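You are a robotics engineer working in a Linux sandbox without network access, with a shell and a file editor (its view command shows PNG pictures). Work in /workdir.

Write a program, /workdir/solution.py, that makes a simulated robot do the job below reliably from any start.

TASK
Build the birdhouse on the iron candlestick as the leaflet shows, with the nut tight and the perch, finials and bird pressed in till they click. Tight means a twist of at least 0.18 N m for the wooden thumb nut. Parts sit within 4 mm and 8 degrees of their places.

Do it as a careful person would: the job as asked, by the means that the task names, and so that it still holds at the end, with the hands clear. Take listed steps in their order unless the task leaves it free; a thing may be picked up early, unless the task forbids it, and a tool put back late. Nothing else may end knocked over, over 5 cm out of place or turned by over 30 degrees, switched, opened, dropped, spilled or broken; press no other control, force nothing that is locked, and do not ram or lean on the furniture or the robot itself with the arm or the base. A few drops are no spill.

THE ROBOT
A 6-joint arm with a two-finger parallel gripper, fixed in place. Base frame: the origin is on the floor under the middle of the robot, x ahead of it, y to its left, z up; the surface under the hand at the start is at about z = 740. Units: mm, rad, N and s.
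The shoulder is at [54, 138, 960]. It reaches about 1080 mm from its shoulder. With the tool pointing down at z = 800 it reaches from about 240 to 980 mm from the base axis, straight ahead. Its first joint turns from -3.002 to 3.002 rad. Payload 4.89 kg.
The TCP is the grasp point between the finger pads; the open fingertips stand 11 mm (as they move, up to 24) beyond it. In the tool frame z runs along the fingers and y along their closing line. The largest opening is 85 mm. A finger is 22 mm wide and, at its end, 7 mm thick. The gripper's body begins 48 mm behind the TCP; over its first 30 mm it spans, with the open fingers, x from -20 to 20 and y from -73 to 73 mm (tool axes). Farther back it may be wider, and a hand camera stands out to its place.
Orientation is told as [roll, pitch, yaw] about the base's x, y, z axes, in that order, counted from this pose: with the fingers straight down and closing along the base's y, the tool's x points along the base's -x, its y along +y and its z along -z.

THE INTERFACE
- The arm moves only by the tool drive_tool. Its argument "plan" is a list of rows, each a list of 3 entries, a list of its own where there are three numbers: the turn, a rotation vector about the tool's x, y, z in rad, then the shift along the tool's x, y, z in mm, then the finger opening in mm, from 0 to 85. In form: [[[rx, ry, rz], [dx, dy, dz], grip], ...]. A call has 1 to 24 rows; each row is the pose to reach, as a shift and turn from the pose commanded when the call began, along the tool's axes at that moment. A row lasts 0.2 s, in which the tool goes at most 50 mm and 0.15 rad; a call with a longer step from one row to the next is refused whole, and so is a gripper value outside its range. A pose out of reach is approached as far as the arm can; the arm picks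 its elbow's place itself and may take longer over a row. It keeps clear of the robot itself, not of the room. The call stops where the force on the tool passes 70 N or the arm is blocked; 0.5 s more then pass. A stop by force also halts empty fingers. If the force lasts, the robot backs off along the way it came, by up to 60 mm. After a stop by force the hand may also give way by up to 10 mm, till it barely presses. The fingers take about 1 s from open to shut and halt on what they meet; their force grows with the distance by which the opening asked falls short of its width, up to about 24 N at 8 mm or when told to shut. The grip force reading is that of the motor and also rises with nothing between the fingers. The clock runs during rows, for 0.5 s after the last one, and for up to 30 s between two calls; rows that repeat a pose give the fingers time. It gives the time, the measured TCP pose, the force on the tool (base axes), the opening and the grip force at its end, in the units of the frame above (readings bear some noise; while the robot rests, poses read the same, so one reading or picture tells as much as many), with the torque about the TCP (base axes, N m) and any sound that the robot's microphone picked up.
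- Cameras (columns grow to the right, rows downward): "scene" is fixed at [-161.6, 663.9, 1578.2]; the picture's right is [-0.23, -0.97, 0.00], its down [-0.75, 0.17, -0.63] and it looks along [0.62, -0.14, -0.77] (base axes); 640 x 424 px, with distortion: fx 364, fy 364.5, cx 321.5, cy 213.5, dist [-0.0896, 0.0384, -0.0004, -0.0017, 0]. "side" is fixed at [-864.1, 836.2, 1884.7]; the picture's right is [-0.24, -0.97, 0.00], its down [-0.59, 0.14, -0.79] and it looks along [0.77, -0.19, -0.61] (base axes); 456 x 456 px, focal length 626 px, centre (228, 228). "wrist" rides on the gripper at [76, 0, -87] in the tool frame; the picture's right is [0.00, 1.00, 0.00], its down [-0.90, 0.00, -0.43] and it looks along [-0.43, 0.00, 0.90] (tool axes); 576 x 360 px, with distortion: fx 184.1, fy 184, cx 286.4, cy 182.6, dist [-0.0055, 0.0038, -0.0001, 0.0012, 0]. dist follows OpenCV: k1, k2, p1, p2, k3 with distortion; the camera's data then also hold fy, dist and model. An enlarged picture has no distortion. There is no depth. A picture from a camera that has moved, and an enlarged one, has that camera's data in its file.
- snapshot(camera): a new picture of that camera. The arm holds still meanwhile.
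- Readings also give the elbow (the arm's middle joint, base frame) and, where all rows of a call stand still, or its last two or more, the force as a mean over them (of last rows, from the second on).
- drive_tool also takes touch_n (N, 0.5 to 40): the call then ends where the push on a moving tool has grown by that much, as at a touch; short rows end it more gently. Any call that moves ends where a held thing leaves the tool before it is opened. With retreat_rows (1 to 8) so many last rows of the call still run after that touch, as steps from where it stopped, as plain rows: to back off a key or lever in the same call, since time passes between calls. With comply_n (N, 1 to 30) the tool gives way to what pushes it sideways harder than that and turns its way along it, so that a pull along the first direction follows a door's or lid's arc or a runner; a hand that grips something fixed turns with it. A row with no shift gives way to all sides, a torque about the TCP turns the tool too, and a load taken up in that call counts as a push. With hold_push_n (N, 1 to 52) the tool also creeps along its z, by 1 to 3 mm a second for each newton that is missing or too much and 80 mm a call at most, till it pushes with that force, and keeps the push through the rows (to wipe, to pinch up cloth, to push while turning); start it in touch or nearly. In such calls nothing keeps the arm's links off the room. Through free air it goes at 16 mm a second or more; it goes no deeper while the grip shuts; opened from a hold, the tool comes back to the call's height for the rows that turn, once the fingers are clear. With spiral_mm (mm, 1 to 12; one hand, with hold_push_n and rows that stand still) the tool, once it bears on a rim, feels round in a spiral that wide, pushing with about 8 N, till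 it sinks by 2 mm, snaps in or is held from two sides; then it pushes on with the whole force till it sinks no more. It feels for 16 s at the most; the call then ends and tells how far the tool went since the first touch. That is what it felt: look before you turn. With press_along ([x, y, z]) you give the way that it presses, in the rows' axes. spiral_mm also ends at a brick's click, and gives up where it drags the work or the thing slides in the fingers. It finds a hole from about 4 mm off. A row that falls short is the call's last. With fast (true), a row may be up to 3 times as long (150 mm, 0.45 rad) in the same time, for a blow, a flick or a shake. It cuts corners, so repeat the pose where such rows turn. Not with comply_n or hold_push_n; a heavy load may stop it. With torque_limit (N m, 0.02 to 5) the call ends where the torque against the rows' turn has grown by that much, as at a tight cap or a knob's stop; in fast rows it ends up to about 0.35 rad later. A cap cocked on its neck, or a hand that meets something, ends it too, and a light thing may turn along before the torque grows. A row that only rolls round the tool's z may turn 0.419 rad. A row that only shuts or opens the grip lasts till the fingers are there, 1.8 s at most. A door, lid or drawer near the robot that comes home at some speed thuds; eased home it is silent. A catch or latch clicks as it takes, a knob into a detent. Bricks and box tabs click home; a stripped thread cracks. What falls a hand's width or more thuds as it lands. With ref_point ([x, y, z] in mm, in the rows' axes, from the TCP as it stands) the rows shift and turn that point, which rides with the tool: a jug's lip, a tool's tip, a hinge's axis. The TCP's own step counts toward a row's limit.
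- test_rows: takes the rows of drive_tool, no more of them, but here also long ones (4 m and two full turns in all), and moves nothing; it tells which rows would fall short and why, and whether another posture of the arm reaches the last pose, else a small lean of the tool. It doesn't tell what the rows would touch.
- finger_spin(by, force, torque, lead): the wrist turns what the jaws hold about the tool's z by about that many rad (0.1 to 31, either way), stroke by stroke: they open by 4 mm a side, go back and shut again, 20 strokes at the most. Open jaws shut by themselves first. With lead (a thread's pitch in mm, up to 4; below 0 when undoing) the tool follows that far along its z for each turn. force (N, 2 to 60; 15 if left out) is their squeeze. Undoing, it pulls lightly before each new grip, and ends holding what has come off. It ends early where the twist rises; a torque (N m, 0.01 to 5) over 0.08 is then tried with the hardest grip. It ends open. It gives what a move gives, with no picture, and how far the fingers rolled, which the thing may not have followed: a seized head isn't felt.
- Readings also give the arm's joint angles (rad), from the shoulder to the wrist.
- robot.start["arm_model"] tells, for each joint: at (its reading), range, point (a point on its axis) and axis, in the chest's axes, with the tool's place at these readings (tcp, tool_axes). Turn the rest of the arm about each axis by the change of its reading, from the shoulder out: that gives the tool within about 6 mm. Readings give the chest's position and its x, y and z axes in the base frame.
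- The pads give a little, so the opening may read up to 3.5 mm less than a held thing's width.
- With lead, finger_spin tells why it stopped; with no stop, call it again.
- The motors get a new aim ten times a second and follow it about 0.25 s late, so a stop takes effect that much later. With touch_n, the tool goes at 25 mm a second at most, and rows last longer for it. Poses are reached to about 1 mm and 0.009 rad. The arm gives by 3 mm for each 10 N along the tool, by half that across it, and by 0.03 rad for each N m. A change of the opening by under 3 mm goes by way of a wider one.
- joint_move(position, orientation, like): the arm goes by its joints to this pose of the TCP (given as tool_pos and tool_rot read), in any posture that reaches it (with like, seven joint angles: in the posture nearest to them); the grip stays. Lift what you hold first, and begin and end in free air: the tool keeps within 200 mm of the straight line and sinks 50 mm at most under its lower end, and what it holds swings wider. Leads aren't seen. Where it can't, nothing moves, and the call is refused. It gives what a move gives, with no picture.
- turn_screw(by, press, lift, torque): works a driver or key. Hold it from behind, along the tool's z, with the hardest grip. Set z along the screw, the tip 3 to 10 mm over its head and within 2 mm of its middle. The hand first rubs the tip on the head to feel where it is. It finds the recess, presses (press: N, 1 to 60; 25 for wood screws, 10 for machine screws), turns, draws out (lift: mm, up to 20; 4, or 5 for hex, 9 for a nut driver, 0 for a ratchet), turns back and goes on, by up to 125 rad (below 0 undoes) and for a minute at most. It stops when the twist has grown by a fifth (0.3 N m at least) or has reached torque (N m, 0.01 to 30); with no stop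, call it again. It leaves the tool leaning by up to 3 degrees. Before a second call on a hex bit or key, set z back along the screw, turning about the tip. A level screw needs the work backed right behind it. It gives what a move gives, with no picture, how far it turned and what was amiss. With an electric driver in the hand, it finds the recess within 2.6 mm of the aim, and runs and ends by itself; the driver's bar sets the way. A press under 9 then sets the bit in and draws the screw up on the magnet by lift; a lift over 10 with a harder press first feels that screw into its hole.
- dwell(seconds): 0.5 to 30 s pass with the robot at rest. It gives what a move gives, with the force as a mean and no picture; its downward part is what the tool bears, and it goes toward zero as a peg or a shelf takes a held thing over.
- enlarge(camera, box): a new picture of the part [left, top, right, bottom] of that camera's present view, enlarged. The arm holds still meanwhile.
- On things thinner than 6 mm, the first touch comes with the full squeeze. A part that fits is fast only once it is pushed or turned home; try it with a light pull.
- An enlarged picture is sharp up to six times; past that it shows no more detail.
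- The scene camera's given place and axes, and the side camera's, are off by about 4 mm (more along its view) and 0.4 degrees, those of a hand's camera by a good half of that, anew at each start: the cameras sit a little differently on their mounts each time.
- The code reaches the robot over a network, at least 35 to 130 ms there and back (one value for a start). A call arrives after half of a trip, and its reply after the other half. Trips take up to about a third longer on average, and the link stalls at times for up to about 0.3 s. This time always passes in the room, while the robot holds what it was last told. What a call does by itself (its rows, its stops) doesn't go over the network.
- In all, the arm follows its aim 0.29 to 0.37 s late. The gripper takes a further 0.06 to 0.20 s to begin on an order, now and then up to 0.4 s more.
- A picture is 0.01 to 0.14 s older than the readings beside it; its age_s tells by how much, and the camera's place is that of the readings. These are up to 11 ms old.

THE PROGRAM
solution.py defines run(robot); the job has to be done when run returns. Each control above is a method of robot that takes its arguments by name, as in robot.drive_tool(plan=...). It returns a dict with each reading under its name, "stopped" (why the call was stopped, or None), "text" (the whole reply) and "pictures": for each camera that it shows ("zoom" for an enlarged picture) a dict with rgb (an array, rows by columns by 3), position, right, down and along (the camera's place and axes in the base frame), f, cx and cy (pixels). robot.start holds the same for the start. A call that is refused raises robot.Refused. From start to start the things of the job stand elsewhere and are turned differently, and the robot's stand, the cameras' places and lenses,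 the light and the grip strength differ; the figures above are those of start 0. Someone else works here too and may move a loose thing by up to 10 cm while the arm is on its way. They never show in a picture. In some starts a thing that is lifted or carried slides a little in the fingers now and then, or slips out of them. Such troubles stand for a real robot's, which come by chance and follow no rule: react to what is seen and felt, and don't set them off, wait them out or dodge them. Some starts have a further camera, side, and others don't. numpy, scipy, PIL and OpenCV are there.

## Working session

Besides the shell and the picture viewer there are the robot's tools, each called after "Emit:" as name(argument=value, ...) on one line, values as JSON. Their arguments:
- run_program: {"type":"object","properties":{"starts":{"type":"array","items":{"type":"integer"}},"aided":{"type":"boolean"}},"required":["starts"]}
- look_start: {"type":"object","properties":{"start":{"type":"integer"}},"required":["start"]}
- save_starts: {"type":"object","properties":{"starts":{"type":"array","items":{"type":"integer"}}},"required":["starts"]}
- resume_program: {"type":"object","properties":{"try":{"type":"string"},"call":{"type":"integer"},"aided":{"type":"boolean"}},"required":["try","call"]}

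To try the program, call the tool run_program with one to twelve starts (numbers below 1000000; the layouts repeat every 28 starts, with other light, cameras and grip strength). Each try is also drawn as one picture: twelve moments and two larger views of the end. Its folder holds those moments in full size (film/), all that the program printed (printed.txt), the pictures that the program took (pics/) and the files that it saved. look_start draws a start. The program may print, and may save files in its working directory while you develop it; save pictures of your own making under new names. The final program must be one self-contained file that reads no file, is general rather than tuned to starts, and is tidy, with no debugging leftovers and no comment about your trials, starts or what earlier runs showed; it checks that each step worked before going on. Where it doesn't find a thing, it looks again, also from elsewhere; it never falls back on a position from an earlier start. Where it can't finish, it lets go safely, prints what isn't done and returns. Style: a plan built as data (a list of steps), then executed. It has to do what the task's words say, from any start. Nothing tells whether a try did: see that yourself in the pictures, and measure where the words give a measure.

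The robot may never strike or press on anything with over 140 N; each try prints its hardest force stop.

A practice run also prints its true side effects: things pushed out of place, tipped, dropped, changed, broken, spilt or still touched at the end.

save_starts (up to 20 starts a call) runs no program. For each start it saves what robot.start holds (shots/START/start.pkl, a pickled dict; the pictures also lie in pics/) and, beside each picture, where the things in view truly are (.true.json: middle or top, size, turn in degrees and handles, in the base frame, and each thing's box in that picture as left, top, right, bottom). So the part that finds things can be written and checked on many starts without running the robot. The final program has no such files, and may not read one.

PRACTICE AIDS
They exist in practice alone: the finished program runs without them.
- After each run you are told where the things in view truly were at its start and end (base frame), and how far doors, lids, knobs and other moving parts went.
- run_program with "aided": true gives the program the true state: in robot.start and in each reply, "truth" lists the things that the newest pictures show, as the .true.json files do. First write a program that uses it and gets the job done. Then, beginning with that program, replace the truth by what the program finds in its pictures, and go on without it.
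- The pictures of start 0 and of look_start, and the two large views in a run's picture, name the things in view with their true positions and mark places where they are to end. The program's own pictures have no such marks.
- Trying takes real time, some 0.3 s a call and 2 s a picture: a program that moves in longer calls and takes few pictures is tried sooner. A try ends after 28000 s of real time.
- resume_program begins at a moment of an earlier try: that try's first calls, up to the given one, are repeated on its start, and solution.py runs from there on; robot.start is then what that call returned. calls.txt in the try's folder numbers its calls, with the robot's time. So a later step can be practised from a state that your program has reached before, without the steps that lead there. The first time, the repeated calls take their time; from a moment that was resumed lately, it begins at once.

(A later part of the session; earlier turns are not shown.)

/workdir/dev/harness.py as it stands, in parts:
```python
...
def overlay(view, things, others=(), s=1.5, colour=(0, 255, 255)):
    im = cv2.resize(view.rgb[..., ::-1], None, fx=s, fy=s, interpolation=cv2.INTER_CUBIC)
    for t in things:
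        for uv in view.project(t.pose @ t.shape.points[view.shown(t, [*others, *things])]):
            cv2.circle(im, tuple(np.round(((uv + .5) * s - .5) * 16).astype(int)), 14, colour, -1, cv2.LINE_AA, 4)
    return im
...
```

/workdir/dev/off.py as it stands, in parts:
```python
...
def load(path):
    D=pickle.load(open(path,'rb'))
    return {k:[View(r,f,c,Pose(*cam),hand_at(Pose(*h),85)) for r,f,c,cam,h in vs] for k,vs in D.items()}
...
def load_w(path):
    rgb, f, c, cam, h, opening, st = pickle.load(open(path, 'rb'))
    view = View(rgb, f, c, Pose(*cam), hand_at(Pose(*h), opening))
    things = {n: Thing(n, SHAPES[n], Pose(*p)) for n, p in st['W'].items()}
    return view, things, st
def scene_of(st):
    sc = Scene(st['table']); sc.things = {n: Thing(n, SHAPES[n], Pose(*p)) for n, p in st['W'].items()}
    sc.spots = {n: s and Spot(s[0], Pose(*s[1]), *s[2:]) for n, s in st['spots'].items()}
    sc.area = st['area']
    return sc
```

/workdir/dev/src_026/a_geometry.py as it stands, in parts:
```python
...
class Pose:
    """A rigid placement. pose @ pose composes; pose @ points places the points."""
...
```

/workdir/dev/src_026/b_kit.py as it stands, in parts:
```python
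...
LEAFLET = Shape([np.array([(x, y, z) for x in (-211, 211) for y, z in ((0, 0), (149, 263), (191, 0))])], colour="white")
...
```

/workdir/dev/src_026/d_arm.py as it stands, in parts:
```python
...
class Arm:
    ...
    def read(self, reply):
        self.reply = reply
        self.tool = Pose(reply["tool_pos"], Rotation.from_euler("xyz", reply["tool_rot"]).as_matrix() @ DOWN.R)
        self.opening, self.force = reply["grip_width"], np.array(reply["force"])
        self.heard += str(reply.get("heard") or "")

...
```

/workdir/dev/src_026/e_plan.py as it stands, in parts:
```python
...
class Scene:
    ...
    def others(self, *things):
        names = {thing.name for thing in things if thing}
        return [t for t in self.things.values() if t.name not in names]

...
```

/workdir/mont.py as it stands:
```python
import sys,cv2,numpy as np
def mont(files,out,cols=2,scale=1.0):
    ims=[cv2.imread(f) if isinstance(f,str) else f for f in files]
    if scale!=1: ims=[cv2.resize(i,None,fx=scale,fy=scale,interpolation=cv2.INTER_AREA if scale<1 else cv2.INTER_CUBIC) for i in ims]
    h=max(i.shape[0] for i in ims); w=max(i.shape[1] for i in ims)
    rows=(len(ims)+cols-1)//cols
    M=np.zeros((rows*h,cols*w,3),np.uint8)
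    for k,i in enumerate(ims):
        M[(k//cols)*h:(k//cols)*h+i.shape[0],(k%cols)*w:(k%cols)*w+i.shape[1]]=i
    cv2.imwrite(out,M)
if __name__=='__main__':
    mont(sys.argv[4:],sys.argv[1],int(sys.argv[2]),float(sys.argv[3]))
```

```bash
cd /workdir && sed -n 330,630p src/f_build.py
```

```text
        self.go([back_off(tool.moved(Z * 6), 40), back_off(tool.moved(Z * 6), 20)], 12)
        if not self.go([tool.moved(Z * 6)], 5, touch_n=4) and self.go([tool.moved(-Z * 5)], 2, touch_n=3):
            force = 4 if thing.shape in GRASPS else 10
            self.go([arm.aim.moved(way)], 4, hold_push_n=force, press_along=(-tool.R[2]).tolist())
            for moved in self.scene.group(thing):
                moved.pose = moved.pose.moved((arm.tool.p - tool.p) * (1, 1, 0))
        above = np.r_[arm.aim.p[:2], max(arm.aim.p[2], tool.p[2]) + 8]
        self.go([Pose(above, tool.R), back_off(Pose(above, tool.R), 65)], 12)

    def pick(self, part, move):
        """Grasps a part and draws it out of its spot."""
        arm, grasp, stance = self.arm, move.grasp, move.stance
        arm.grip = move.opening

        def tool():
            return part.pose @ stance.lean @ stance.same @ grasp.tool

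        self.travel(back_off(tool(), 65))
        planned = tool()
        if not self.locate(part) or (planned.inverse() @ tool()).angle() > 8:
            raise Trouble(f"the {part.name} has been moved")
        self.go([back_off(tool(), 40), back_off(tool(), 18)], 20)
        planned = tool()
        blocked = self.go([planned], 5, touch_n=6) and math.dist(arm.tool.p, planned.p) > 2.5
        if not blocked:
            level = at(*part.pose.p, part.pose.yaw())
            self.adopt([part], [self.match([part], [self.look([part])], (1.5, 1.5, 0.3, 2, 1, 1.5), 3, frame=level)])
            blocked = math.dist(tool().p, planned.p) > 5
        for _ in range(3):
            if not blocked and math.dist(tool().p, arm.tool.p) > 1:
                self.go([tool()], 5)
        if not blocked:
            arm.set_grip(0)
        if blocked or not (-4.5 < arm.opening - grasp.width < 2.5 if move.spot else arm.opening > 3):
            self.scene.misses.update({(part.name, grasp): 1, part.name: 1 if move.spot else MISSES + 1})
            self.withdraw(move.opening)
            self.lost = part
            raise Trouble(f"the {part.name} could not be grasped")
        source, offset = self.scene.source(part), (tool().inverse() @ arm.tool).p * (1, 0, 1)
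        self.held, self.grasp = part, replace(grasp, tool=stance.same @ grasp.tool @ Pose(offset))
        self.scene.spots[part.name], self.scene.misses[part.name] = None, 0
        out = arm.aim.moved(self.scene.way_out(source, stance.lean) * (source.depth + 4))
        self.go([out, drawn_in(out.moved(Z * 8))], 6)

    def withdraw(self, opening, distance=60):
        self.held = None
        self.arm.set_grip(opening)
        self.go([back_off(self.arm.aim, d) for d in (20, distance)], 15)

    def line_up(self, spots):
        """Carries the part to just before the first of the spots that suits the grasp as it is.

        Returns that spot, the part's pose in it and the way out of it.
        """
        scene, part = self.scene, self.held

        def choose():
            for spot in itertools.chain(spots, scene.stations(part)):
                stance = scene.stance(part, spot, self.grasp, RELEASE_GAP, 0.3)
                if stance.lean:
                    goal = scene.pose_of(spot) @ stance.lean @ stance.same
                    out = scene.way_out(spot, stance.lean)
                    return spot, goal, out, drawn_in((goal @ self.grasp.tool).moved(out * (spot.depth + 14)))
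            raise Trouble(f"the {part.name} sits askew in the fingers")

        for _ in range(6):
            spot, goal, out, hover = choose()
            base = scene.things.get(spot.base)
            if base:
                self.travel(self.lookout(scene.group(base), hover))
                self.locate(base)
                if math.dist(choose()[3].p, hover.p) > 30:
                    continue
                hover = choose()[3]
            self.travel(hover)
            if self.has_slid():
                continue
            if base and self.shown_from(hover, scene.group(base)) > 100:
                self.refine(base)
            if math.dist(choose()[3].p, hover.p) < 8:
                return choose()[:3]
        raise Trouble(f"the {part.name} could not be lined up")

    def refine(self, base):
        """Corrects the pose of what a part is about to go into; a gable or the roof has some play of its own."""
        things = self.scene.group(base)
        view = self.look(things)
        self.adopt(things, [self.match(things, [view], (2, 2, 0.3, 0.1, 0.1, 1), 3)], SURE)
        if base.shape in (FRONT_GABLE, ROOF):
            self.adopt([base], [self.match([base], [self.look([base])], (1, 1, 0.3, 1.5, 0.5, 1), 2)], SURE)

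    def set(self, spot, goal, out, short=0.0):
        """Slides the part into its spot by touch, or to a little short of that; where it catches, tries aside."""
        def left():
            return (self.held.pose.p - goal.p) @ out

        for nudge in NUDGES:
            self.go([(goal @ at(*nudge) @ self.grasp.tool).moved(out * (spot.depth + 6))], 8)
            before, touched = math.inf, False
            while short + 2 < left() < before - 0.5:
                before, way = left(), left() - short if short else left() + 5
                touched = self.go([self.arm.aim.moved(-out * way)], 1.2 if way < 35 else 2, touch_n=5)
            if left() <= short + 3 and (touched or short or not spot.base):
                return
            self.go([self.arm.aim.moved(out * (spot.depth + 6 - left()))], 6)
            if not touched:
                break
        self.go([drawn_in(self.arm.aim.moved(out * 10))], 10)
        raise Trouble(f"the {self.held.name} does not go in")

    def screw(self, spot, goal, out):
        """Sets the nut on the stud and spins it tight."""
        tool = (goal @ self.grasp.tool).moved(out * spot.depth)
        self.go([tool.moved(out * 4)], 8)
        self.go([tool.moved(-out * 4)], 2, touch_n=4)
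        nut, self.held = self.held, None
        for _ in range(5):
            self.arm.spin(by=31, force=15, torque=0.25, lead=1.25)
            if self.arm.reply["stopped"]:
                break
        if "torque" not in (self.arm.reply["stopped"] or ""):
            self.lost = nut
            self.withdraw(self.arm.opening)
            raise Trouble("the nut does not come tight")

    def click(self, spot, goal, out):
        """Sets a peg in its hole and presses till it clicks. A gable leans back as it is pressed: the peg goes along."""
        arm, base = self.arm, self.scene.things[spot.base]
        level = base.shape is FRONT_GABLE

        def leaning(degrees):
            return about(base.pose @ at(y=6), turn("x", math.degrees(math.asin(out[2])) - degrees)) if level else Pose()

        def presses_home(lean, start):
            for depth in np.arange(0, 7.5 if level else 12, 1.2):
                self.go([leaning(lean) @ start.moved(-out * depth)], 2)
                if "snap" in arm.heard or "click" in arm.heard:
                    return True
                if arm.force @ out > (5 if level else 20):
                    return False

        arm.heard = ""
        self.set(spot, goal, out, 2.5)
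        start = arm.aim
        if any(presses_home(lean, start) for lean in GABLE_LEANS):
            if level:
                self.go([leaning(0) @ goal @ self.grasp.tool], 2)
            return
        self.go([start, start.moved(out * (spot.depth + 12))], 4)
        raise Trouble(f"the {self.held.name} does not click")

    def lay_down(self):
        """Lowers the part in the hand onto a free place of the table, or else where it is, and lets it go."""
        arm, part = self.arm, self.held
        lowest = min(part.corners()[:, 2].min(), hand_at(arm.tool, arm.opening).corners()[:, 2].min())
        shift = self.scene.free_place(part) + 30 * Z - np.r_[part.middle()[:2], lowest]
        poses = [(about(Pose(part.middle()), at(yaw=yaw)) @ arm.aim).moved(shift) for yaw in range(0, 360, 30)]
        above = min(poses, key=lambda pose: posture_cost(pose) + (arm.aim.inverse() @ pose).angle() / 200
                    - self.scene.room(pose.moved(-25 * Z), arm.opening + 16, self.obstacles(), 5, self.load()))
        try:
            self.travel(above)
        except Trouble:
            if not self.held:
                raise
            self.scene.misses[part.name] = MISSES + 1
        self.go([arm.aim.moved(Z * (self.scene.table - 10 - part.corners()[:, 2].min()))], 3, touch_n=4)
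        self.lost = part
        self.withdraw(min(85, arm.opening + APPROACH_GAP))

    def check(self, part, spot):
        """Looks whether the part sits in its spot."""
        part.pose = self.scene.pose_of(spot)
        spread, view = (0.7, 0.7, 3, 0.1, 0.1, 0.1) if part.shape is NUT else (2, 2, 1, 3, 2, 2), self.look([part])
        seen = self.adopt([part], [self.match([part], [view], spread, reach) for reach in (3, 7)])
        return seen and self.scene.sits_in(part, spot)

    # -- following the plan

    def get_ready(self):
        for _ in range(3):
            try:
                self.calibrate(self.survey())
                return
            except Trouble as trouble:
                last = trouble
        raise last

    def parts_for(self, step):
        """The parts that would do for a step: one that has left its place first, then the nearest."""
        return sorted((t for t in self.scene.others(*self.built.values()) if t.shape is step.shape),
                      key=lambda t: (self.scene.spots.get(t.name) is HOMES.get(t.name), polar(t.pose.p)[0]))

    def choose_move(self, step):
        """Which part to pick up, how, and where to take it. What the hand cannot get at is shifted first."""
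        scene, parts = self.scene, self.parts_for(step)
        part, carrier = parts[0], scene.carrier(parts[0])
        baffling = carrier is part and scene.misses[part.name] >= MISSES
        move = None if baffling else scene.next_move(part, step.spot)
        if (not move or move.grasp.shallow) and carrier.shape in (GABLE_RACK, WALL_RACK):
            how = not self.shifts[carrier.name] and scene.nearer(carrier)
            if how:
                self.drag(carrier, *how)
                self.locate(carrier)
                move = scene.next_move(part, step.spot)
        for other in (parts if scene.is_vacant(step.spot) else parts[:1])[baffling:]:
            move = (move or (other is not part and scene.next_move(other, step.spot))
                    or scene.next_move(other, step.spot, RELEASE_GAP, 0.5))
            if move:
                return other, move
        self.shifts[part.name] += 1
        if self.shifts[part.name] > SHIFTS:
            raise Failure(f"the hand cannot get at the {part.name}")
        move = carrier is part and scene.misses[part.name] <= MISSES and scene.rough_move(part)
        if move:
            return part, move
        how = carrier is part and scene.into_the_open(part)
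        if how:
            self.drag(part, *how)
        self.lost, scene.misses[part.name] = part, 0
        raise Trouble(f"the hand cannot get at the {part.name}")

    def do(self, step):
        """Takes a part to its spot, by as many moves as that needs, till it is seen to sit there."""
        scene = self.scene
        if step.shape is FLOOR:
            self.face_robot(scene.things[step.spot.base])
        part = self.parts_for(step)[0]
        choices, fastened, last = [], False, Trouble(f"the {part.name} does not stay in its place")
        for _ in range(ATTEMPTS):
            try:
                if self.held and not choices:
                    self.lay_down()
                if self.lost:
                    self.recover(step.spot)
                spot = scene.spots.get(part.name)
                if (spot is step.spot and step.finish == "set") or (fastened and spot and spot.pose is step.spot.pose):
                    self.built[step] = part
                    return
                if not self.held:
                    (part, move), fastened = self.choose_move(step), False
                    choices = [[move.spot, step.spot], [move.spot, step.spot], []] if move.spot else []
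                    self.pick(part, move)
                if not choices:
                    continue
                wanted = choices.pop(0)
                self.examine()
                spot, goal, out = self.line_up(wanted)
                finish = step.finish if spot is step.spot else "set"
                getattr(self, finish)(spot, goal, out)
                fastened = finish != "set"
                self.withdraw(max(self.arm.grip, self.grasp.opening(RELEASE_GAP)))
                if spot.base and self.check(part, spot):
                    scene.spots[part.name] = spot
                else:
                    self.lost = part
            except Trouble as trouble:
                last = trouble
        raise last

    def inspect(self):
        """Looks at the finished house from several sides. Returns the steps whose parts are not seen in their places."""
        scene, house = self.scene, self.scene.group(self.built[PLAN[0]])
        views, amiss = list(itertools.islice(self.scans(house[0].pose @ (150 * Z), 110), 3)), []
        self.adopt(house, [self.match(house, views, (3, 3, 0.3, 0.1, 0.1, 2), 3)])
        for step, part in self.built.items():
            if sum(len(view.shown(part, house)) for view in views) > 0.3 * len(part.shape.points):
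                seen = self.adopt([part], [self.match([part], views, (2, 2, 2, 2, 2, 2), 3)], FAINT)
                shift, angle = misplacement(part, scene.pose_of(step.spot))
                if not seen or shift > 4 or angle > 8:
                    amiss.append(step)
        return amiss

    def stand_clear(self):
        if self.held:
            self.lay_down()
        self.go(rise(self.arm.aim, self.scene.table + 380), 30)

    def face_robot(self, candlestick):
        """Of the four ways that the house can sit on the square boss, chooses the one with its front to the robot."""
        candlestick.pose = max((candlestick.pose @ at(yaw=a) for a in (0, 90, 180, 270)),
                               key=lambda pose: pose.R[:, 1] @ outward(pose.p))


def run(robot):
    builder = Builder(robot)
    try:
        builder.get_ready()
        for step in PLAN:
            builder.do(step)
        undone = builder.inspect()
    except (Trouble, Failure, robot.Refused) as trouble:
        print(f"Stopped: {trouble}.")
        undone = [step for step in PLAN if step not in builder.built]
    try:
        builder.stand_clear()
    except (Trouble, robot.Refused) as trouble:
        print(f"The hand is not clear: {trouble}.")
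    print("Not done: " + ", ".join(step.label for step in undone) + "." if undone else "The birdhouse is built.")
```

```bash
cd /workdir && cat dev/log.py dev/off.py && cat dev/harness.py && ls runs | tail -20 && ls runs/027_start31 | head -40
```

```text
# ---- dev logging
import traceback as _tb, sys as _sys
_LOG = open('log.txt', 'w'); _CALLS = [0]; _CAP = [3300]; _T0 = _time.time()
def log(*a): print(*a, file=_LOG, flush=True)
class Spy:
    def __init__(s, r): s.r, s.start, s.Refused = r, r.start, r.Refused
    def __getattr__(s, n):
        def call(**k):
            if _time.time() - _T0 > _CAP[0]: raise SystemError('real time cap')
            d = getattr(s.r, n)(**k); _CALLS[0] += 1
            if n not in ('enlarge', 'dwell') or d.get('heard'):
                o = {a: b for a, b in k.items() if a != 'plan'}
                log(f"    #{_CALLS[0]} t{d['time_s']} {n[:5]} {len(k.get('plan', []))} {o or ''} p{d['tool_pos']} F{d['force']} w{d['grip_width']}", (d['stopped'] or '')[:60], d.get('heard') or '', d['text'][-330:] if 'spiral_mm' in k else '')
            return d
        return call
def _pp(P): return ' '.join('%.1f' % v for v in P.p) + ' / ' + ' '.join('%.1f' % v for v in np.degrees(P.rotvec()))
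def _wrap(cls, name, before=None, after=None):
    f = getattr(cls, name)
    def g(self, *a, **k):
        c = before(self, *a, **k) if before else None
        try: r = f(self, *a, **k)
        except Trouble as e:
            if not getattr(e, 'told', 0): e.told = 1; log('  !!', name, type(e).__name__, e); print(f'#{_CALLS[0]}', name, type(e).__name__, e)
            raise
        if after: after(self, r, c, *a, **k)
        return r
    setattr(cls, name, g)
_LAST = {}
def _m(self, r, c, things, views, *a, **k): _LAST['views'] = views
_wrap(Builder, 'match', after=_m)
def _ab(self, things, matches, least=FAIR): return things[0].pose
def _aa(self, r, c, things, matches, least=FAIR):
    for v in _LAST.get('views', []):
        if v.rgb.shape[1] < 1000: show(v, things, self.scene.others(*things), _sys._getframe(2).f_code.co_name + '_' + things[0].name + ('' if r else '_FAIL'))
    log(f'  v{_N[0]} {_sys._getframe(2).f_code.co_name} {things[0].name}', 'ok' if r else 'FAIL', ' '.join('%.2f' % m[0] for m in matches[:1] + sorted(matches[1:], key=lambda m: -m[0])[:4]), '|', _pp(c.inverse() @ things[0].pose))
_wrap(Builder, 'adopt', _ab, _aa)
_VIEWS = []
def _la(self, r, c, *a, **k):
    _pk.dump((r.rgb, r.focal, r.centre, (r.camera.p, r.camera.R), (r.hand.pose.p, r.hand.pose.R), self.arm.opening, _state(self)), open(f'w{_CALLS[0]:04d}.pkl', 'wb'))
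def _state(b):
    t = lambda P: (P.p, P.R)
    return dict(W={n: t(x.pose) for n, x in b.scene.things.items()}, spots={n: s and (s.base, t(s.pose), s.depth, s.play) for n, s in b.scene.spots.items()}, table=b.scene.table, mount=t(b.arm.mount), aim=t(b.arm.aim), grip=b.arm.grip,
                held=b.held and b.held.name, lost=b.lost and b.lost.name, grasp=b.grasp and (t(b.grasp.tool), b.grasp.width, b.grasp.cost, b.grasp.shallow), snug=b.snug, shifts=b.shifts, fixed=t(b.arm.fixed), built={PLAN.index(s): x.name for s, x in b.built.items()}, bearing=b.bearing, area=b.scene.area)
def restore(b, st):
    shapes = {n: s for g in GROUPS for n, s, p in g}
    b.scene.things = {n: Thing(n, shapes[n], Pose(*p)) for n, p in st['W'].items()}
    b.scene.spots = {n: Spot(s[0], Pose(*s[1]), *s[2:]) for n, s in st['spots'].items() if s}
    b.scene.table, b.arm.mount, b.arm.aim, b.arm.grip, b.bearing, b.scene.area = st['table'], Pose(*st['mount']), Pose(*st['aim']), st['grip'], st['bearing'], st['area']
    T = b.scene.things
    b.snug, b.shifts = st.get('snug', 0.5), st.get('shifts', collections.Counter())
    if 'fixed' in st: b.arm.fixed = Pose(*st['fixed'])
    b.held, b.lost, b.grasp, b.built = T.get(st['held']), T.get(st['lost']), st['grasp'] and Grasp(Pose(*st['grasp'][0]), *st['grasp'][1:]), {PLAN[i]: T[n] for i, n in st['built'].items()}
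_wrap(Builder, 'look', after=_la); _wrap(Builder, 'overview', after=_la)
def _sv(self, r, c): cv2.imwrite('survey.jpg', overlay(r, self.scene.others(), s=1)[::-1, ::-1])
_wrap(Builder, 'survey', after=_sv)
_wrap(Builder, 'calibrate', after=lambda self, r, c, *a: log('  mount', _pp(CAMERA_MOUNT.inverse() @ self.arm.mount), 'table %.1f' % self.scene.table, 'fixed', _pp(_LAST['fixed'].inverse() @ self.arm.fixed)))
def _pb(self, part, move):
    z, y = (part.pose @ move.stance.same @ move.grasp.tool).R[:, 2], (part.pose @ move.stance.same @ move.grasp.tool).R[:, 1]
    log(f'PICK {part.name} -> {move.spot.base if move.spot else 'ROUGH'} cost {move.cost:.1f} off {math.degrees(math.acos(min(1, -z[2]))):.0f} lean {math.degrees(math.asin(y[2])):.0f} w{move.grasp.width:.0f} play {move.stance.lean.angle():.0f} real {_time.time() - _T0:.0f}')
_wrap(Builder, 'pick', _pb)
for _n in ('screw', 'travel', 'examine', 'locate', 'choose_move', 'lay_down'): _wrap(Builder, _n)
def _ra(self, r, c, goal):
    sp = self.scene.spots.get(c.name); t = f"found {c.name} at {c.middle().round()} up {c.pose.R[2].round(2)} in {sp and sp.base}"; log('RECOVERED', t); print(f'#{_CALLS[0]}', t)
_wrap(Builder, 'recover', before=lambda self, goal: (log('RECOVER', self.lost.name, _pp(self.lost.pose)), self.lost)[1], after=_ra)
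_wrap(Builder, 'drag', before=lambda self, t, tool, way: (log('DRAG', t.name, way.round(), 'off %.0f' % math.degrees(math.acos(min(1, -tool.R[2, 2])))), print(f'#{_CALLS[0]} drag', t.name, way[:2].round())))
_wrap(Builder, 'snugness', after=lambda self, r, c, view: log('  snug %.2f of %.2f' % (r, self.snug)))
def _sl(self, r, c, points, margin=12.0, camera='wrist'):
    if camera == 'scene': _pk.dump((r.rgb, r.focal, r.centre, (r.camera.p, r.camera.R), (r.hand.pose.p, r.hand.pose.R), self.opening, _state(_B[0])), open(f's{_CALLS[0]:04d}.pkl', 'wb'))
_B = []
_wrap(Builder, '__init__', after=lambda self, *a: (_B.clear(), _B.append(self), _LAST.update(fixed=self.arm.fixed)))
_wrap(Arm, 'look', after=_sl)
_wrap(Builder, 'line_up', after=lambda self, r, c, *a: log('  lined up for', r[0].base))
_wrap(Builder, 'check', after=lambda self, r, c, part, spot: log('  check', r, '%.1f %.1f' % misplacement(part, self.scene.pose_of(spot))))
for _n in ('set', 'click'): _wrap(Builder, _n, after=lambda self, r, c, spot, goal, *a: log('  left', _pp(goal.inverse() @ self.held.pose)))
_go = Builder.go
def _g(self, *a, **k):
    try: return _go(self, *a, **k)
    except Trouble as e:
        _pk.dump(_state(self), open(f'drop_{_CALLS[0]}.pkl', 'wb')); raise
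Builder.go = _g
def _db(self, step): _pk.dump(_state(self), open(f'step{PLAN.index(step):02d}_{_CALLS[0]}.pkl', 'wb')); log('STEP', PLAN.index(step), 'call', _CALLS[0])
_wrap(Builder, 'do', _db)
_run = run
def run(robot):
    try: _run(Spy(robot))
    except Exception: print(_tb.format_exc()[-700:])
    print('calls', _CALLS[0], 'real %.0f' % (_time.time() - _T0))
import glob,sys,pickle
sys.path.insert(0,'/workdir')
for f in sorted(glob.glob('/workdir/src/*.py'))+['/workdir/dev/harness.py']: exec(compile(open(f).read(),f,'exec'))
from mont import mont
def load(path):
    D=pickle.load(open(path,'rb'))
    return {k:[View(r,f,c,Pose(*cam),hand_at(Pose(*h),85)) for r,f,c,cam,h in vs] for k,vs in D.items()}
def old(p):
    T=Pose(*p['tool']); return View(p['rgb'],p['f'],(p['cx']-.5,p['cy']-.5),T@CAMERA_MOUNT,hand_at(T,p['w']))

class _B: pass
SHAPES = {n: s for g in GROUPS for n, s, p in g}
def load_w(path):
    rgb, f, c, cam, h, opening, st = pickle.load(open(path, 'rb'))
    view = View(rgb, f, c, Pose(*cam), hand_at(Pose(*h), opening))
    things = {n: Thing(n, SHAPES[n], Pose(*p)) for n, p in st['W'].items()}
    return view, things, st
def scene_of(st):
    sc = Scene(st['table']); sc.things = {n: Thing(n, SHAPES[n], Pose(*p)) for n, p in st['W'].items()}
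    sc.spots = {n: s and Spot(s[0], Pose(*s[1]), *s[2:]) for n, s in st['spots'].items()}
    sc.area = st['area']
    return sc


# ---- dev harness
import pickle as _pk, os as _os, time as _time
np.set_printoptions(precision=2, suppress=True, linewidth=170)
Pose.__repr__ = lambda s: f"<{s.p} {Rotation.from_matrix(s.R).as_euler('xyz', degrees=True)}>"
_N = [0]
def overlay(view, things, others=(), s=1.5, colour=(0, 255, 255)):
    im = cv2.resize(view.rgb[..., ::-1], None, fx=s, fy=s, interpolation=cv2.INTER_CUBIC)
    for t in things:
        for uv in view.project(t.pose @ t.shape.points[view.shown(t, [*others, *things])]):
            cv2.circle(im, tuple(np.round(((uv + .5) * s - .5) * 16).astype(int)), 14, colour, -1, cv2.LINE_AA, 4)
    return im
def show(view, things, others=(), tag=''):
    _N[0] += 1
    cv2.imwrite(f'v{_N[0]:03d}_{tag.replace(" ", "_")}.jpg', overlay(view, things, others), [1, 88])
def say(arm, tag=''):
    r = arm.reply
    extra = {k: v for k, v in r.items() if k not in ('stopped', 'time_s', 'tool_pos', 'tool_rot', 'force', 'torque', 'grip_width', 'gripper_force', 'joint angles', 'elbow', 'chest position', 'chest axes', 'text', 'pictures', 'truth', 'arm_model') and not k.startswith(('joints allow', 'stopped in'))}
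    print(tag, '| t', r['time_s'], arm.tool @ DOWN.inverse(), 'F', arm.force, 'T', r.get('torque'), 'w', arm.opening, 'gf', r.get('gripper_force'), 'stop', (r['stopped'] or '')[:75], extra or '')
def scene_view(arm, point, size=250, cam='scene'):
    c = arm.robot.start['pictures'][cam] if cam in arm.robot.start['pictures'] else None
    U, _, V = np.linalg.svd(np.array([c['right'], c['down'], c['along']], float).T); P = Pose(c['position'], U @ V)
    l = P.inverse() @ np.asarray(point, float); uv = l[:2] / l[2]
    if 'dist' in c: r2 = uv @ uv; uv = uv * (1 + c['dist'][0] * r2 + c['dist'][1] * r2 * r2)
    uv = uv * c['f'] + [c['cx'], c['cy']]; wh = np.array(c['rgb'].shape[1::-1], float); h = wh / 2 * min(1, max(1 / 6, size * c['f'] / l[2] / wh[1]))
    uv = np.clip(uv, h, wh - h)
    p = arm.robot.enlarge(camera=cam, box=[float(v) for v in np.r_[uv - h, uv + h]])['pictures']['zoom']
    U, _, V = np.linalg.svd(np.array([p['right'], p['down'], p['along']], float).T)
    return View(p['rgb'], p['f'], (p['cx'] - .5, p['cy'] - .5), Pose(p['position'], U @ V), Thing('none', NUT, at()))
def seeds(start):
    """group poses from the saved truth of a layout"""
    import json, glob
    T = {}
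    for f in glob.glob(f'/workdir/shots/{start % 28}/pics/*.true.json'):
        for t in json.load(open(f))['things']: T[(t['name'], tuple(t['centre']))] = t
    T = list(T.values()); z = 740.4
    def all_(n): return [t for t in T if n in t['name']]
    def P(t): return at(*t['centre'][:2], z, t['yaw'])
    def mean(ts): return at(*np.mean([t['centre'][:2] for t in ts], 0), z, ts[0]['yaw'])
    G = {'floor': P(all_('floor')[0]) @ at(0, 22), 'candlestick': P(all_('candle')[0]), 'nut': P(all_('nut')[0]), 'roof': P(all_('roof')[0]),
         'gable rack': mean(all_('gable')) @ at(0, -2.5), 'wall rack': mean(all_('wall')), 'picket rack': mean(all_('picket'))}
    if all_('perch'): G['tray'] = P(all_('perch')[0]) @ at(24, 40)
    return {n: Thing(n, s, G[g[0][0]] @ p) for g in GROUPS if g[0][0] in G for n, s, p in g}
def which(robot):
    """layout number, from the truth of an aided run"""
    c = [t for t in robot.start['truth'] if 'candle' in t['name'] or 'roof' in t['name'] or 'floor' in t['name']][0]
    n = 'candlestick' if 'candle' in c['name'] else 'roof' if 'roof' in c['name'] else 'floor'
    return min(range(14), key=lambda s: np.linalg.norm(seeds(s)[n].middle()[:2] - c['centre'][:2]) + abs(seeds(s)[n].pose.yaw() - c['yaw']))
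def dump(out, name='views.pkl'):
    _pk.dump({k: [(v.rgb, v.focal, v.centre, (v.camera.p, v.camera.R), (v.hand.pose.p, v.hand.pose.R)) for v in vs] for k, vs in out.items()}, open(name, 'wb'))
024_start7
024_start8
024_start9
025_start1
025_start10
025_start11
025_start12
025_start13
025_start2
025_start4
025_start5
026_start2
027_start28
027_start29
027_start31
027_start34
027_start35
027_start36
027_start37
027_start41
calls.txt
drop_1334.pkl
drop_1743.pkl
film
film.png
log.txt
pics
printed.txt
s0010.pkl
s0042.pkl
s0047.pkl
s0052.pkl
s0082.pkl
s0134.pkl
s0169.pkl
s0205.pkl
s0241.pkl
s0320.pkl
s0362.pkl
s0379.pkl
s0420.pkl
s0439.pkl
s0481.pkl
s0555.pkl
s0589.pkl
s0628.pkl
s0665.pkl
s0670.pkl
s0675.pkl
s0689.pkl
s0767.pkl
s0816.pkl
s0839.pkl
s0852.pkl
s0885.pkl
s0931.pkl
s0977.pkl
s1061.pkl
s1108.pkl
s1155.pkl
```

```bash
cd /workdir && for s in 31 41 28; do echo == $s; head -30 runs/027_start$s/log.txt | cut -c1-220; done; nproc; ls shots
```

```text
== 31
    #1 t1.9 drive 6  p[337.6, 318.7, 1253.4] F[0.5, 0.1, 0.0] w85.4   
    #2 t4.2 drive 8  p[408.0, 380.6, 1251.2] F[0.2, -0.9, -0.3] w85.4   
  v0 search gable rack ok 0.83 0.83 0.54 0.54 | 429.1 895.0 1.7 / 0.0 0.1 -20.0
  v0 search wall rack ok 0.91 0.91 0.91 0.91 | 680.6 515.2 1.1 / -0.4 0.0 -53.9
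  v0 search leaflet ok 0.87 0.87 0.74 0.74 0.66 | 771.5 571.0 3.4 / -0.5 0.1 -52.6
  v0 search floor ok 0.75 0.72 | 254.9 651.8 2.2 / -0.5 0.2 -52.3
  v0 search candlestick ok 0.75 0.75 0.75 0.75 0.75 | 467.3 623.5 0.6 / -0.2 0.1 46.0
  v0 search roof ok 0.84 0.85 0.85 0.84 | 519.1 388.6 2.8 / -0.1 0.3 26.0
  v0 search picket rack ok 0.80 0.80 0.80 | 633.4 281.8 0.9 / 0.1 0.3 140.7
  v0 search tray ok 0.72 0.72 0.71 | 205.2 860.6 1.9 / 0.1 0.0 -37.7
  v0 search nut ok 0.84 0.85 0.85 0.84 0.84 | 351.2 420.7 0.5 / 0.0 -0.0 83.3
    #11 t39.1 drive 13  p[233.2, 704.5, 1252.0] F[0.3, 0.0, 0.2] w85.4   
    #12 t42.6 drive 14  p[237.8, 732.0, 912.1] F[-1.0, 0.0, -0.8] w85.4   
    #15 t47.1 drive 13  p[215.4, 563.6, 912.8] F[-0.3, 0.7, 0.6] w85.4   
    #16 t48.0 drive 1  p[215.4, 563.7, 910.8] F[-1.1, 0.2, -0.4] w85.4   
    #19 t51.5 drive 8  p[350.8, 615.1, 909.8] F[-0.2, -0.2, 0.4] w85.4   
    #20 t52.4 drive 1  p[350.1, 615.2, 904.5] F[0.1, 0.7, 0.3] w85.4   
    #23 t54.5 drive 1  p[350.1, 615.2, 911.9] F[-0.2, -0.4, 0.5] w85.4   
    #24 t59.2 drive 20  p[285.8, 716.8, 912.3] F[0.0, -0.8, 0.2] w85.4   
  v0 calibrate leaflet ok 0.87 0.87 | 1.6 2.0 2.4 / -0.4 -0.1 -0.1
  mount -0.7 -2.4 2.1 / -0.2 -0.1 0.1 table 740.2 fixed -8.7 10.6 6.7 / 0.4 0.2 0.1
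STEP 0 call 27
PICK floor -> candlestick cost 0.2 off 0 lean 0 w71 play 0 real 270
    #28 t66.6 drive 3  p[259.3, 652.8, 912.6] F[0.5, 0.8, 0.3] w77.2   
    #29 t68.1 drive 4  p[256.7, 653.2, 827.5] F[-0.5, -1.1, 0.7] w77.2   
  v1 locate floor ok 0.77 0.77 | -0.0 0.1 -0.1 / -0.0 0.0 0.1
    #32 t70.8 drive 4  p[257.0, 652.2, 779.8] F[0.1, 0.7, 0.3] w77.2   
    #33 t72.3 drive 4 {'touch_n': 6} p[258.8, 652.7, 761.7] F[0.7, 0.5, 1.0] w77.2   
  v2 pick floor ok 0.85 | 0.1 0.1 0.2 / 0.0 0.1 -0.1
    #36 t75.4 drive 1  p[258.5, 652.8, 761.8] F[0.9, -0.3, 1.1] w71.2   
== 41
    #1 t2.4 drive 8  p[270.5, 356.9, 1252.1] F[-0.7, -0.3, -1.0] w85.1   
    #2 t5.2 drive 10  p[381.7, 402.8, 1251.8] F[0.2, -1.3, -0.4] w85.1   
  v0 search gable rack ok 0.78 0.78 | 450.1 861.9 -1.5 / 0.1 0.1 -55.2
  v0 search wall rack ok 0.54 0.81 0.81 0.81 0.54 | 791.1 512.6 -1.8 / 0.2 0.1 -50.9
  v0 search leaflet ok 0.88 0.88 0.74 0.73 0.59 | 807.1 640.7 -1.2 / -0.4 0.1 -43.3
  v0 search floor ok 0.70 0.70 | 354.1 654.4 -0.7 / 0.0 0.1 -136.5
  v0 search candlestick ok 0.60 0.61 0.61 0.61 0.60 | 589.1 652.8 -5.6 / 0.1 0.2 96.1
  v0 search roof ok 0.71 0.73 0.73 0.71 | 569.2 340.1 -2.2 / 0.4 0.2 121.1
  v0 search picket rack ok 0.84 0.84 0.84 0.84 | 762.8 286.2 -3.3 / 0.2 -0.4 133.0
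  v0 search tray ok 0.63 0.63 | 247.8 830.1 -0.4 / -0.5 0.2 -70.5
  v0 search nut ok 0.80 0.80 0.80 0.80 0.80 | 186.9 645.9 0.3 / -0.0 -0.1 -41.9
    #11 t41.2 drive 13  p[318.8, 675.5, 1252.8] F[-0.1, 0.5, 0.4] w85.1   
    #12 t44.8 drive 14  p[354.7, 763.0, 909.7] F[0.1, -0.5, -0.6] w85.1   
    #15 t49.4 drive 12  p[307.4, 598.8, 909.9] F[-0.1, 0.3, 0.3] w85.1   
    #16 t50.5 drive 1  p[307.1, 599.0, 906.8] F[-0.4, 0.0, -1.1] w85.1   
    #19 t54.4 drive 9  p[447.3, 633.0, 906.9] F[-0.4, 0.2, 0.2] w85.1   
    #20 t55.4 drive 1  p[448.3, 633.5, 900.9] F[0.7, -0.7, 0.6] w85.1   
    #23 t57.7 drive 1  p[447.3, 633.7, 909.9] F[0.1, 0.7, -0.4] w85.1   
    #24 t62.5 drive 20  p[396.2, 741.4, 910.3] F[1.4, 0.5, -0.3] w85.1   
  v0 calibrate leaflet ok 0.88 0.88 | 0.6 0.9 2.0 / -0.3 -0.2 0.1
  mount 0.2 0.2 -1.7 / -0.1 -0.1 -0.2 table 739.9 fixed -5.4 -25.3 -6.9 / -0.6 0.6 -0.1
STEP 0 call 27
PICK floor -> candlestick cost 0.1 off 0 lean 0 w71 play 0 real 268
    #28 t73.0 drive 15  p[354.4, 655.1, 911.0] F[0.0, -0.2, -0.2] w77.1   
    #29 t74.6 drive 4  p[355.5, 653.8, 828.2] F[0.4, 0.5, 0.1] w77.1   
  v1 locate floor ok 0.78 0.78 | -0.2 -0.2 0.1 / -0.1 -0.0 0.0
    #32 t77.7 drive 4  p[355.8, 653.3, 779.9] F[1.2, -0.7, 0.5] w77.1   
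    #33 t79.3 drive 4 {'touch_n': 6} p[355.8, 653.4, 761.6] F[0.1, -0.6, 0.5] w77.1   
  v2 pick floor ok 0.78 | -0.2 0.4 -0.3 / -0.1 0.0 -0.0
    #36 t82.8 drive 1  p[356.0, 653.4, 761.3] F[0.7, -1.7, 0.3] w71.4   
== 28
    #1 t2.7 drive 10  p[230.8, 577.7, 1251.7] F[0.7, 0.0, -0.6] w85.3   
    #2 t6.0 drive 13  p[374.0, 408.6, 1252.5] F[0.2, 0.3, 0.4] w85.3   
  v0 search gable rack ok 0.73 0.73 | 314.9 768.3 1.5 / 0.1 -0.0 -49.4
  v0 search wall rack ok 0.79 0.77 0.77 0.76 | 643.8 482.2 0.3 / -0.0 0.2 139.3
  v0 search leaflet ok 0.86 0.86 0.61 0.61 0.50 | 748.4 529.9 2.0 / -0.3 0.1 -54.5
  v0 search floor ok 0.65 0.65 | 277.3 581.3 1.2 / -0.2 0.2 -39.1
  v0 search candlestick ok 0.63 0.63 0.63 0.63 0.63 | 450.0 491.7 -0.8 / -0.0 0.2 -118.5
  v0 search roof ok 0.72 0.72 0.71 0.71 | 498.0 307.7 -0.1 / 0.2 0.2 48.4
  v0 search picket rack ok 0.78 0.78 0.78 0.78 | 735.8 333.3 0.8 / 0.2 -0.2 137.7
  v0 search tray ok 0.64 0.64 | 144.2 700.0 0.6 / 0.1 0.1 -72.7
  v0 search nut ok 0.85 0.88 0.88 0.87 0.87 | 495.1 631.7 -0.0 / 0.0 0.0 -41.2
    #11 t41.0 drive 13  p[270.7, 655.3, 1251.4] F[-0.3, -0.4, 0.2] w85.3   
    #12 t44.5 drive 14  p[272.4, 657.4, 912.1] F[-0.1, 0.1, -1.2] w85.3   
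    #15 t49.0 drive 13  p[235.7, 490.4, 912.3] F[0.8, 0.0, 1.4] w85.3   
    #16 t49.9 drive 1  p[236.0, 490.5, 909.4] F[0.5, -0.2, 0.2] w85.3   
    #19 t53.5 drive 8  p[373.5, 533.6, 908.8] F[0.3, -0.2, 0.0] w85.3   
    #20 t54.4 drive 1  p[373.8, 533.5, 903.1] F[0.3, -0.5, -0.2] w85.3   
    #23 t56.5 drive 1  p[373.8, 534.6, 912.6] F[-0.3, 0.2, -0.2] w85.3   
    #24 t61.3 drive 20  p[317.7, 639.5, 911.8] F[0.1, -0.3, -0.7] w85.3   
  v0 calibrate leaflet ok 0.87 0.87 | 2.5 2.3 1.9 / -0.2 -0.2 -0.1
  mount -1.4 0.3 1.5 / -0.0 -0.1 -0.1 table 740.0 fixed -3.9 1.1 2.2 / 0.0 0.1 0.3
STEP 0 call 27
PICK floor -> candlestick cost 0.3 off 0 lean -0 w71 play 0 real 271
    #28 t71.7 drive 17  p[296.5, 606.0, 912.0] F[0.8, 0.2, 0.0] w77.0   
    #29 t74.8 drive 12  p[280.9, 581.4, 912.0] F[0.2, -0.1, -0.2] w77.0   
    #30 t76.3 drive 4  p[279.7, 582.8, 826.0] F[-0.4, -0.2, -0.2] w77.0   
  v1 locate floor ok 0.77 0.77 | -0.1 0.3 0.3 / -0.0 0.0 0.0
    #33 t79.1 drive 4  p[280.4, 582.5, 779.7] F[0.4, 0.3, 0.2] w77.0   
    #34 t80.6 drive 4 {'touch_n': 6} p[280.4, 582.9, 762.1] F[0.6, 0.3, 0.0] w77.0   
  v2 pick floor ok 0.85 | -0.1 0.1 -0.1 / -0.1 -0.1 -0.0
2
0
1
10
11
12
13
2
3
4
5
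6
7
8
9
```

```bash
cd /workdir && cat > dev/c1.py <<'E'
exec(open('/workdir/dev/off.py').read())
import re
out=[]
for s in sys.argv[1:]:
    d=f'runs/{s}/'
    v,_,st0=load_w(d+'s0010.pkl')
    st=pickle.load(open(sorted(glob.glob(d+'step00_*.pkl'))[0],'rb'))
    sc=scene_of(st); things=[t for t in sc.others() if t.shape is not LEAFLET]
    print(s, v.rgb.shape, v.focal, v.centre)
    a=overlay(v,things,s=1.5)
    v.camera=Pose(*st['fixed'])
    b=overlay(v,things,s=1.5)
    cv2.imwrite(f'/tmp/c_{s}.png',np.vstack([a,b]))
E
python3 dev/c1.py 027_start31 027_start41; cat runs/027_start41/pics/000_scene.json 2>/dev/null | head -30; ls runs/027_start41/pics | head
```

```text
027_start31 (422, 640, 3) 974.6 [377.8 135. ]
027_start41 (422, 640, 3) 798.4 [315.4 185.6]
{"position": [799.1, -346.8, 1765.2], "right": [0.9633, 0.2683, 0.0], "down": [0.194, -0.6965, -0.6908], "along": [-0.1853, 0.6655, -0.723], "f": 517.6, "cx": 321.5, "cy": 213.5, "fy": 518.3, "dist": [-0.0896, 0.0384, -0.0004, -0.0017, 0], "model": "radial", "age_s": 0.109}000_scene.json
000_scene.png
000_side.json
000_side.png
000_wrist.json
000_wrist.png
005_zoom.json
005_zoom.png
006_zoom.json
006_zoom.png
```

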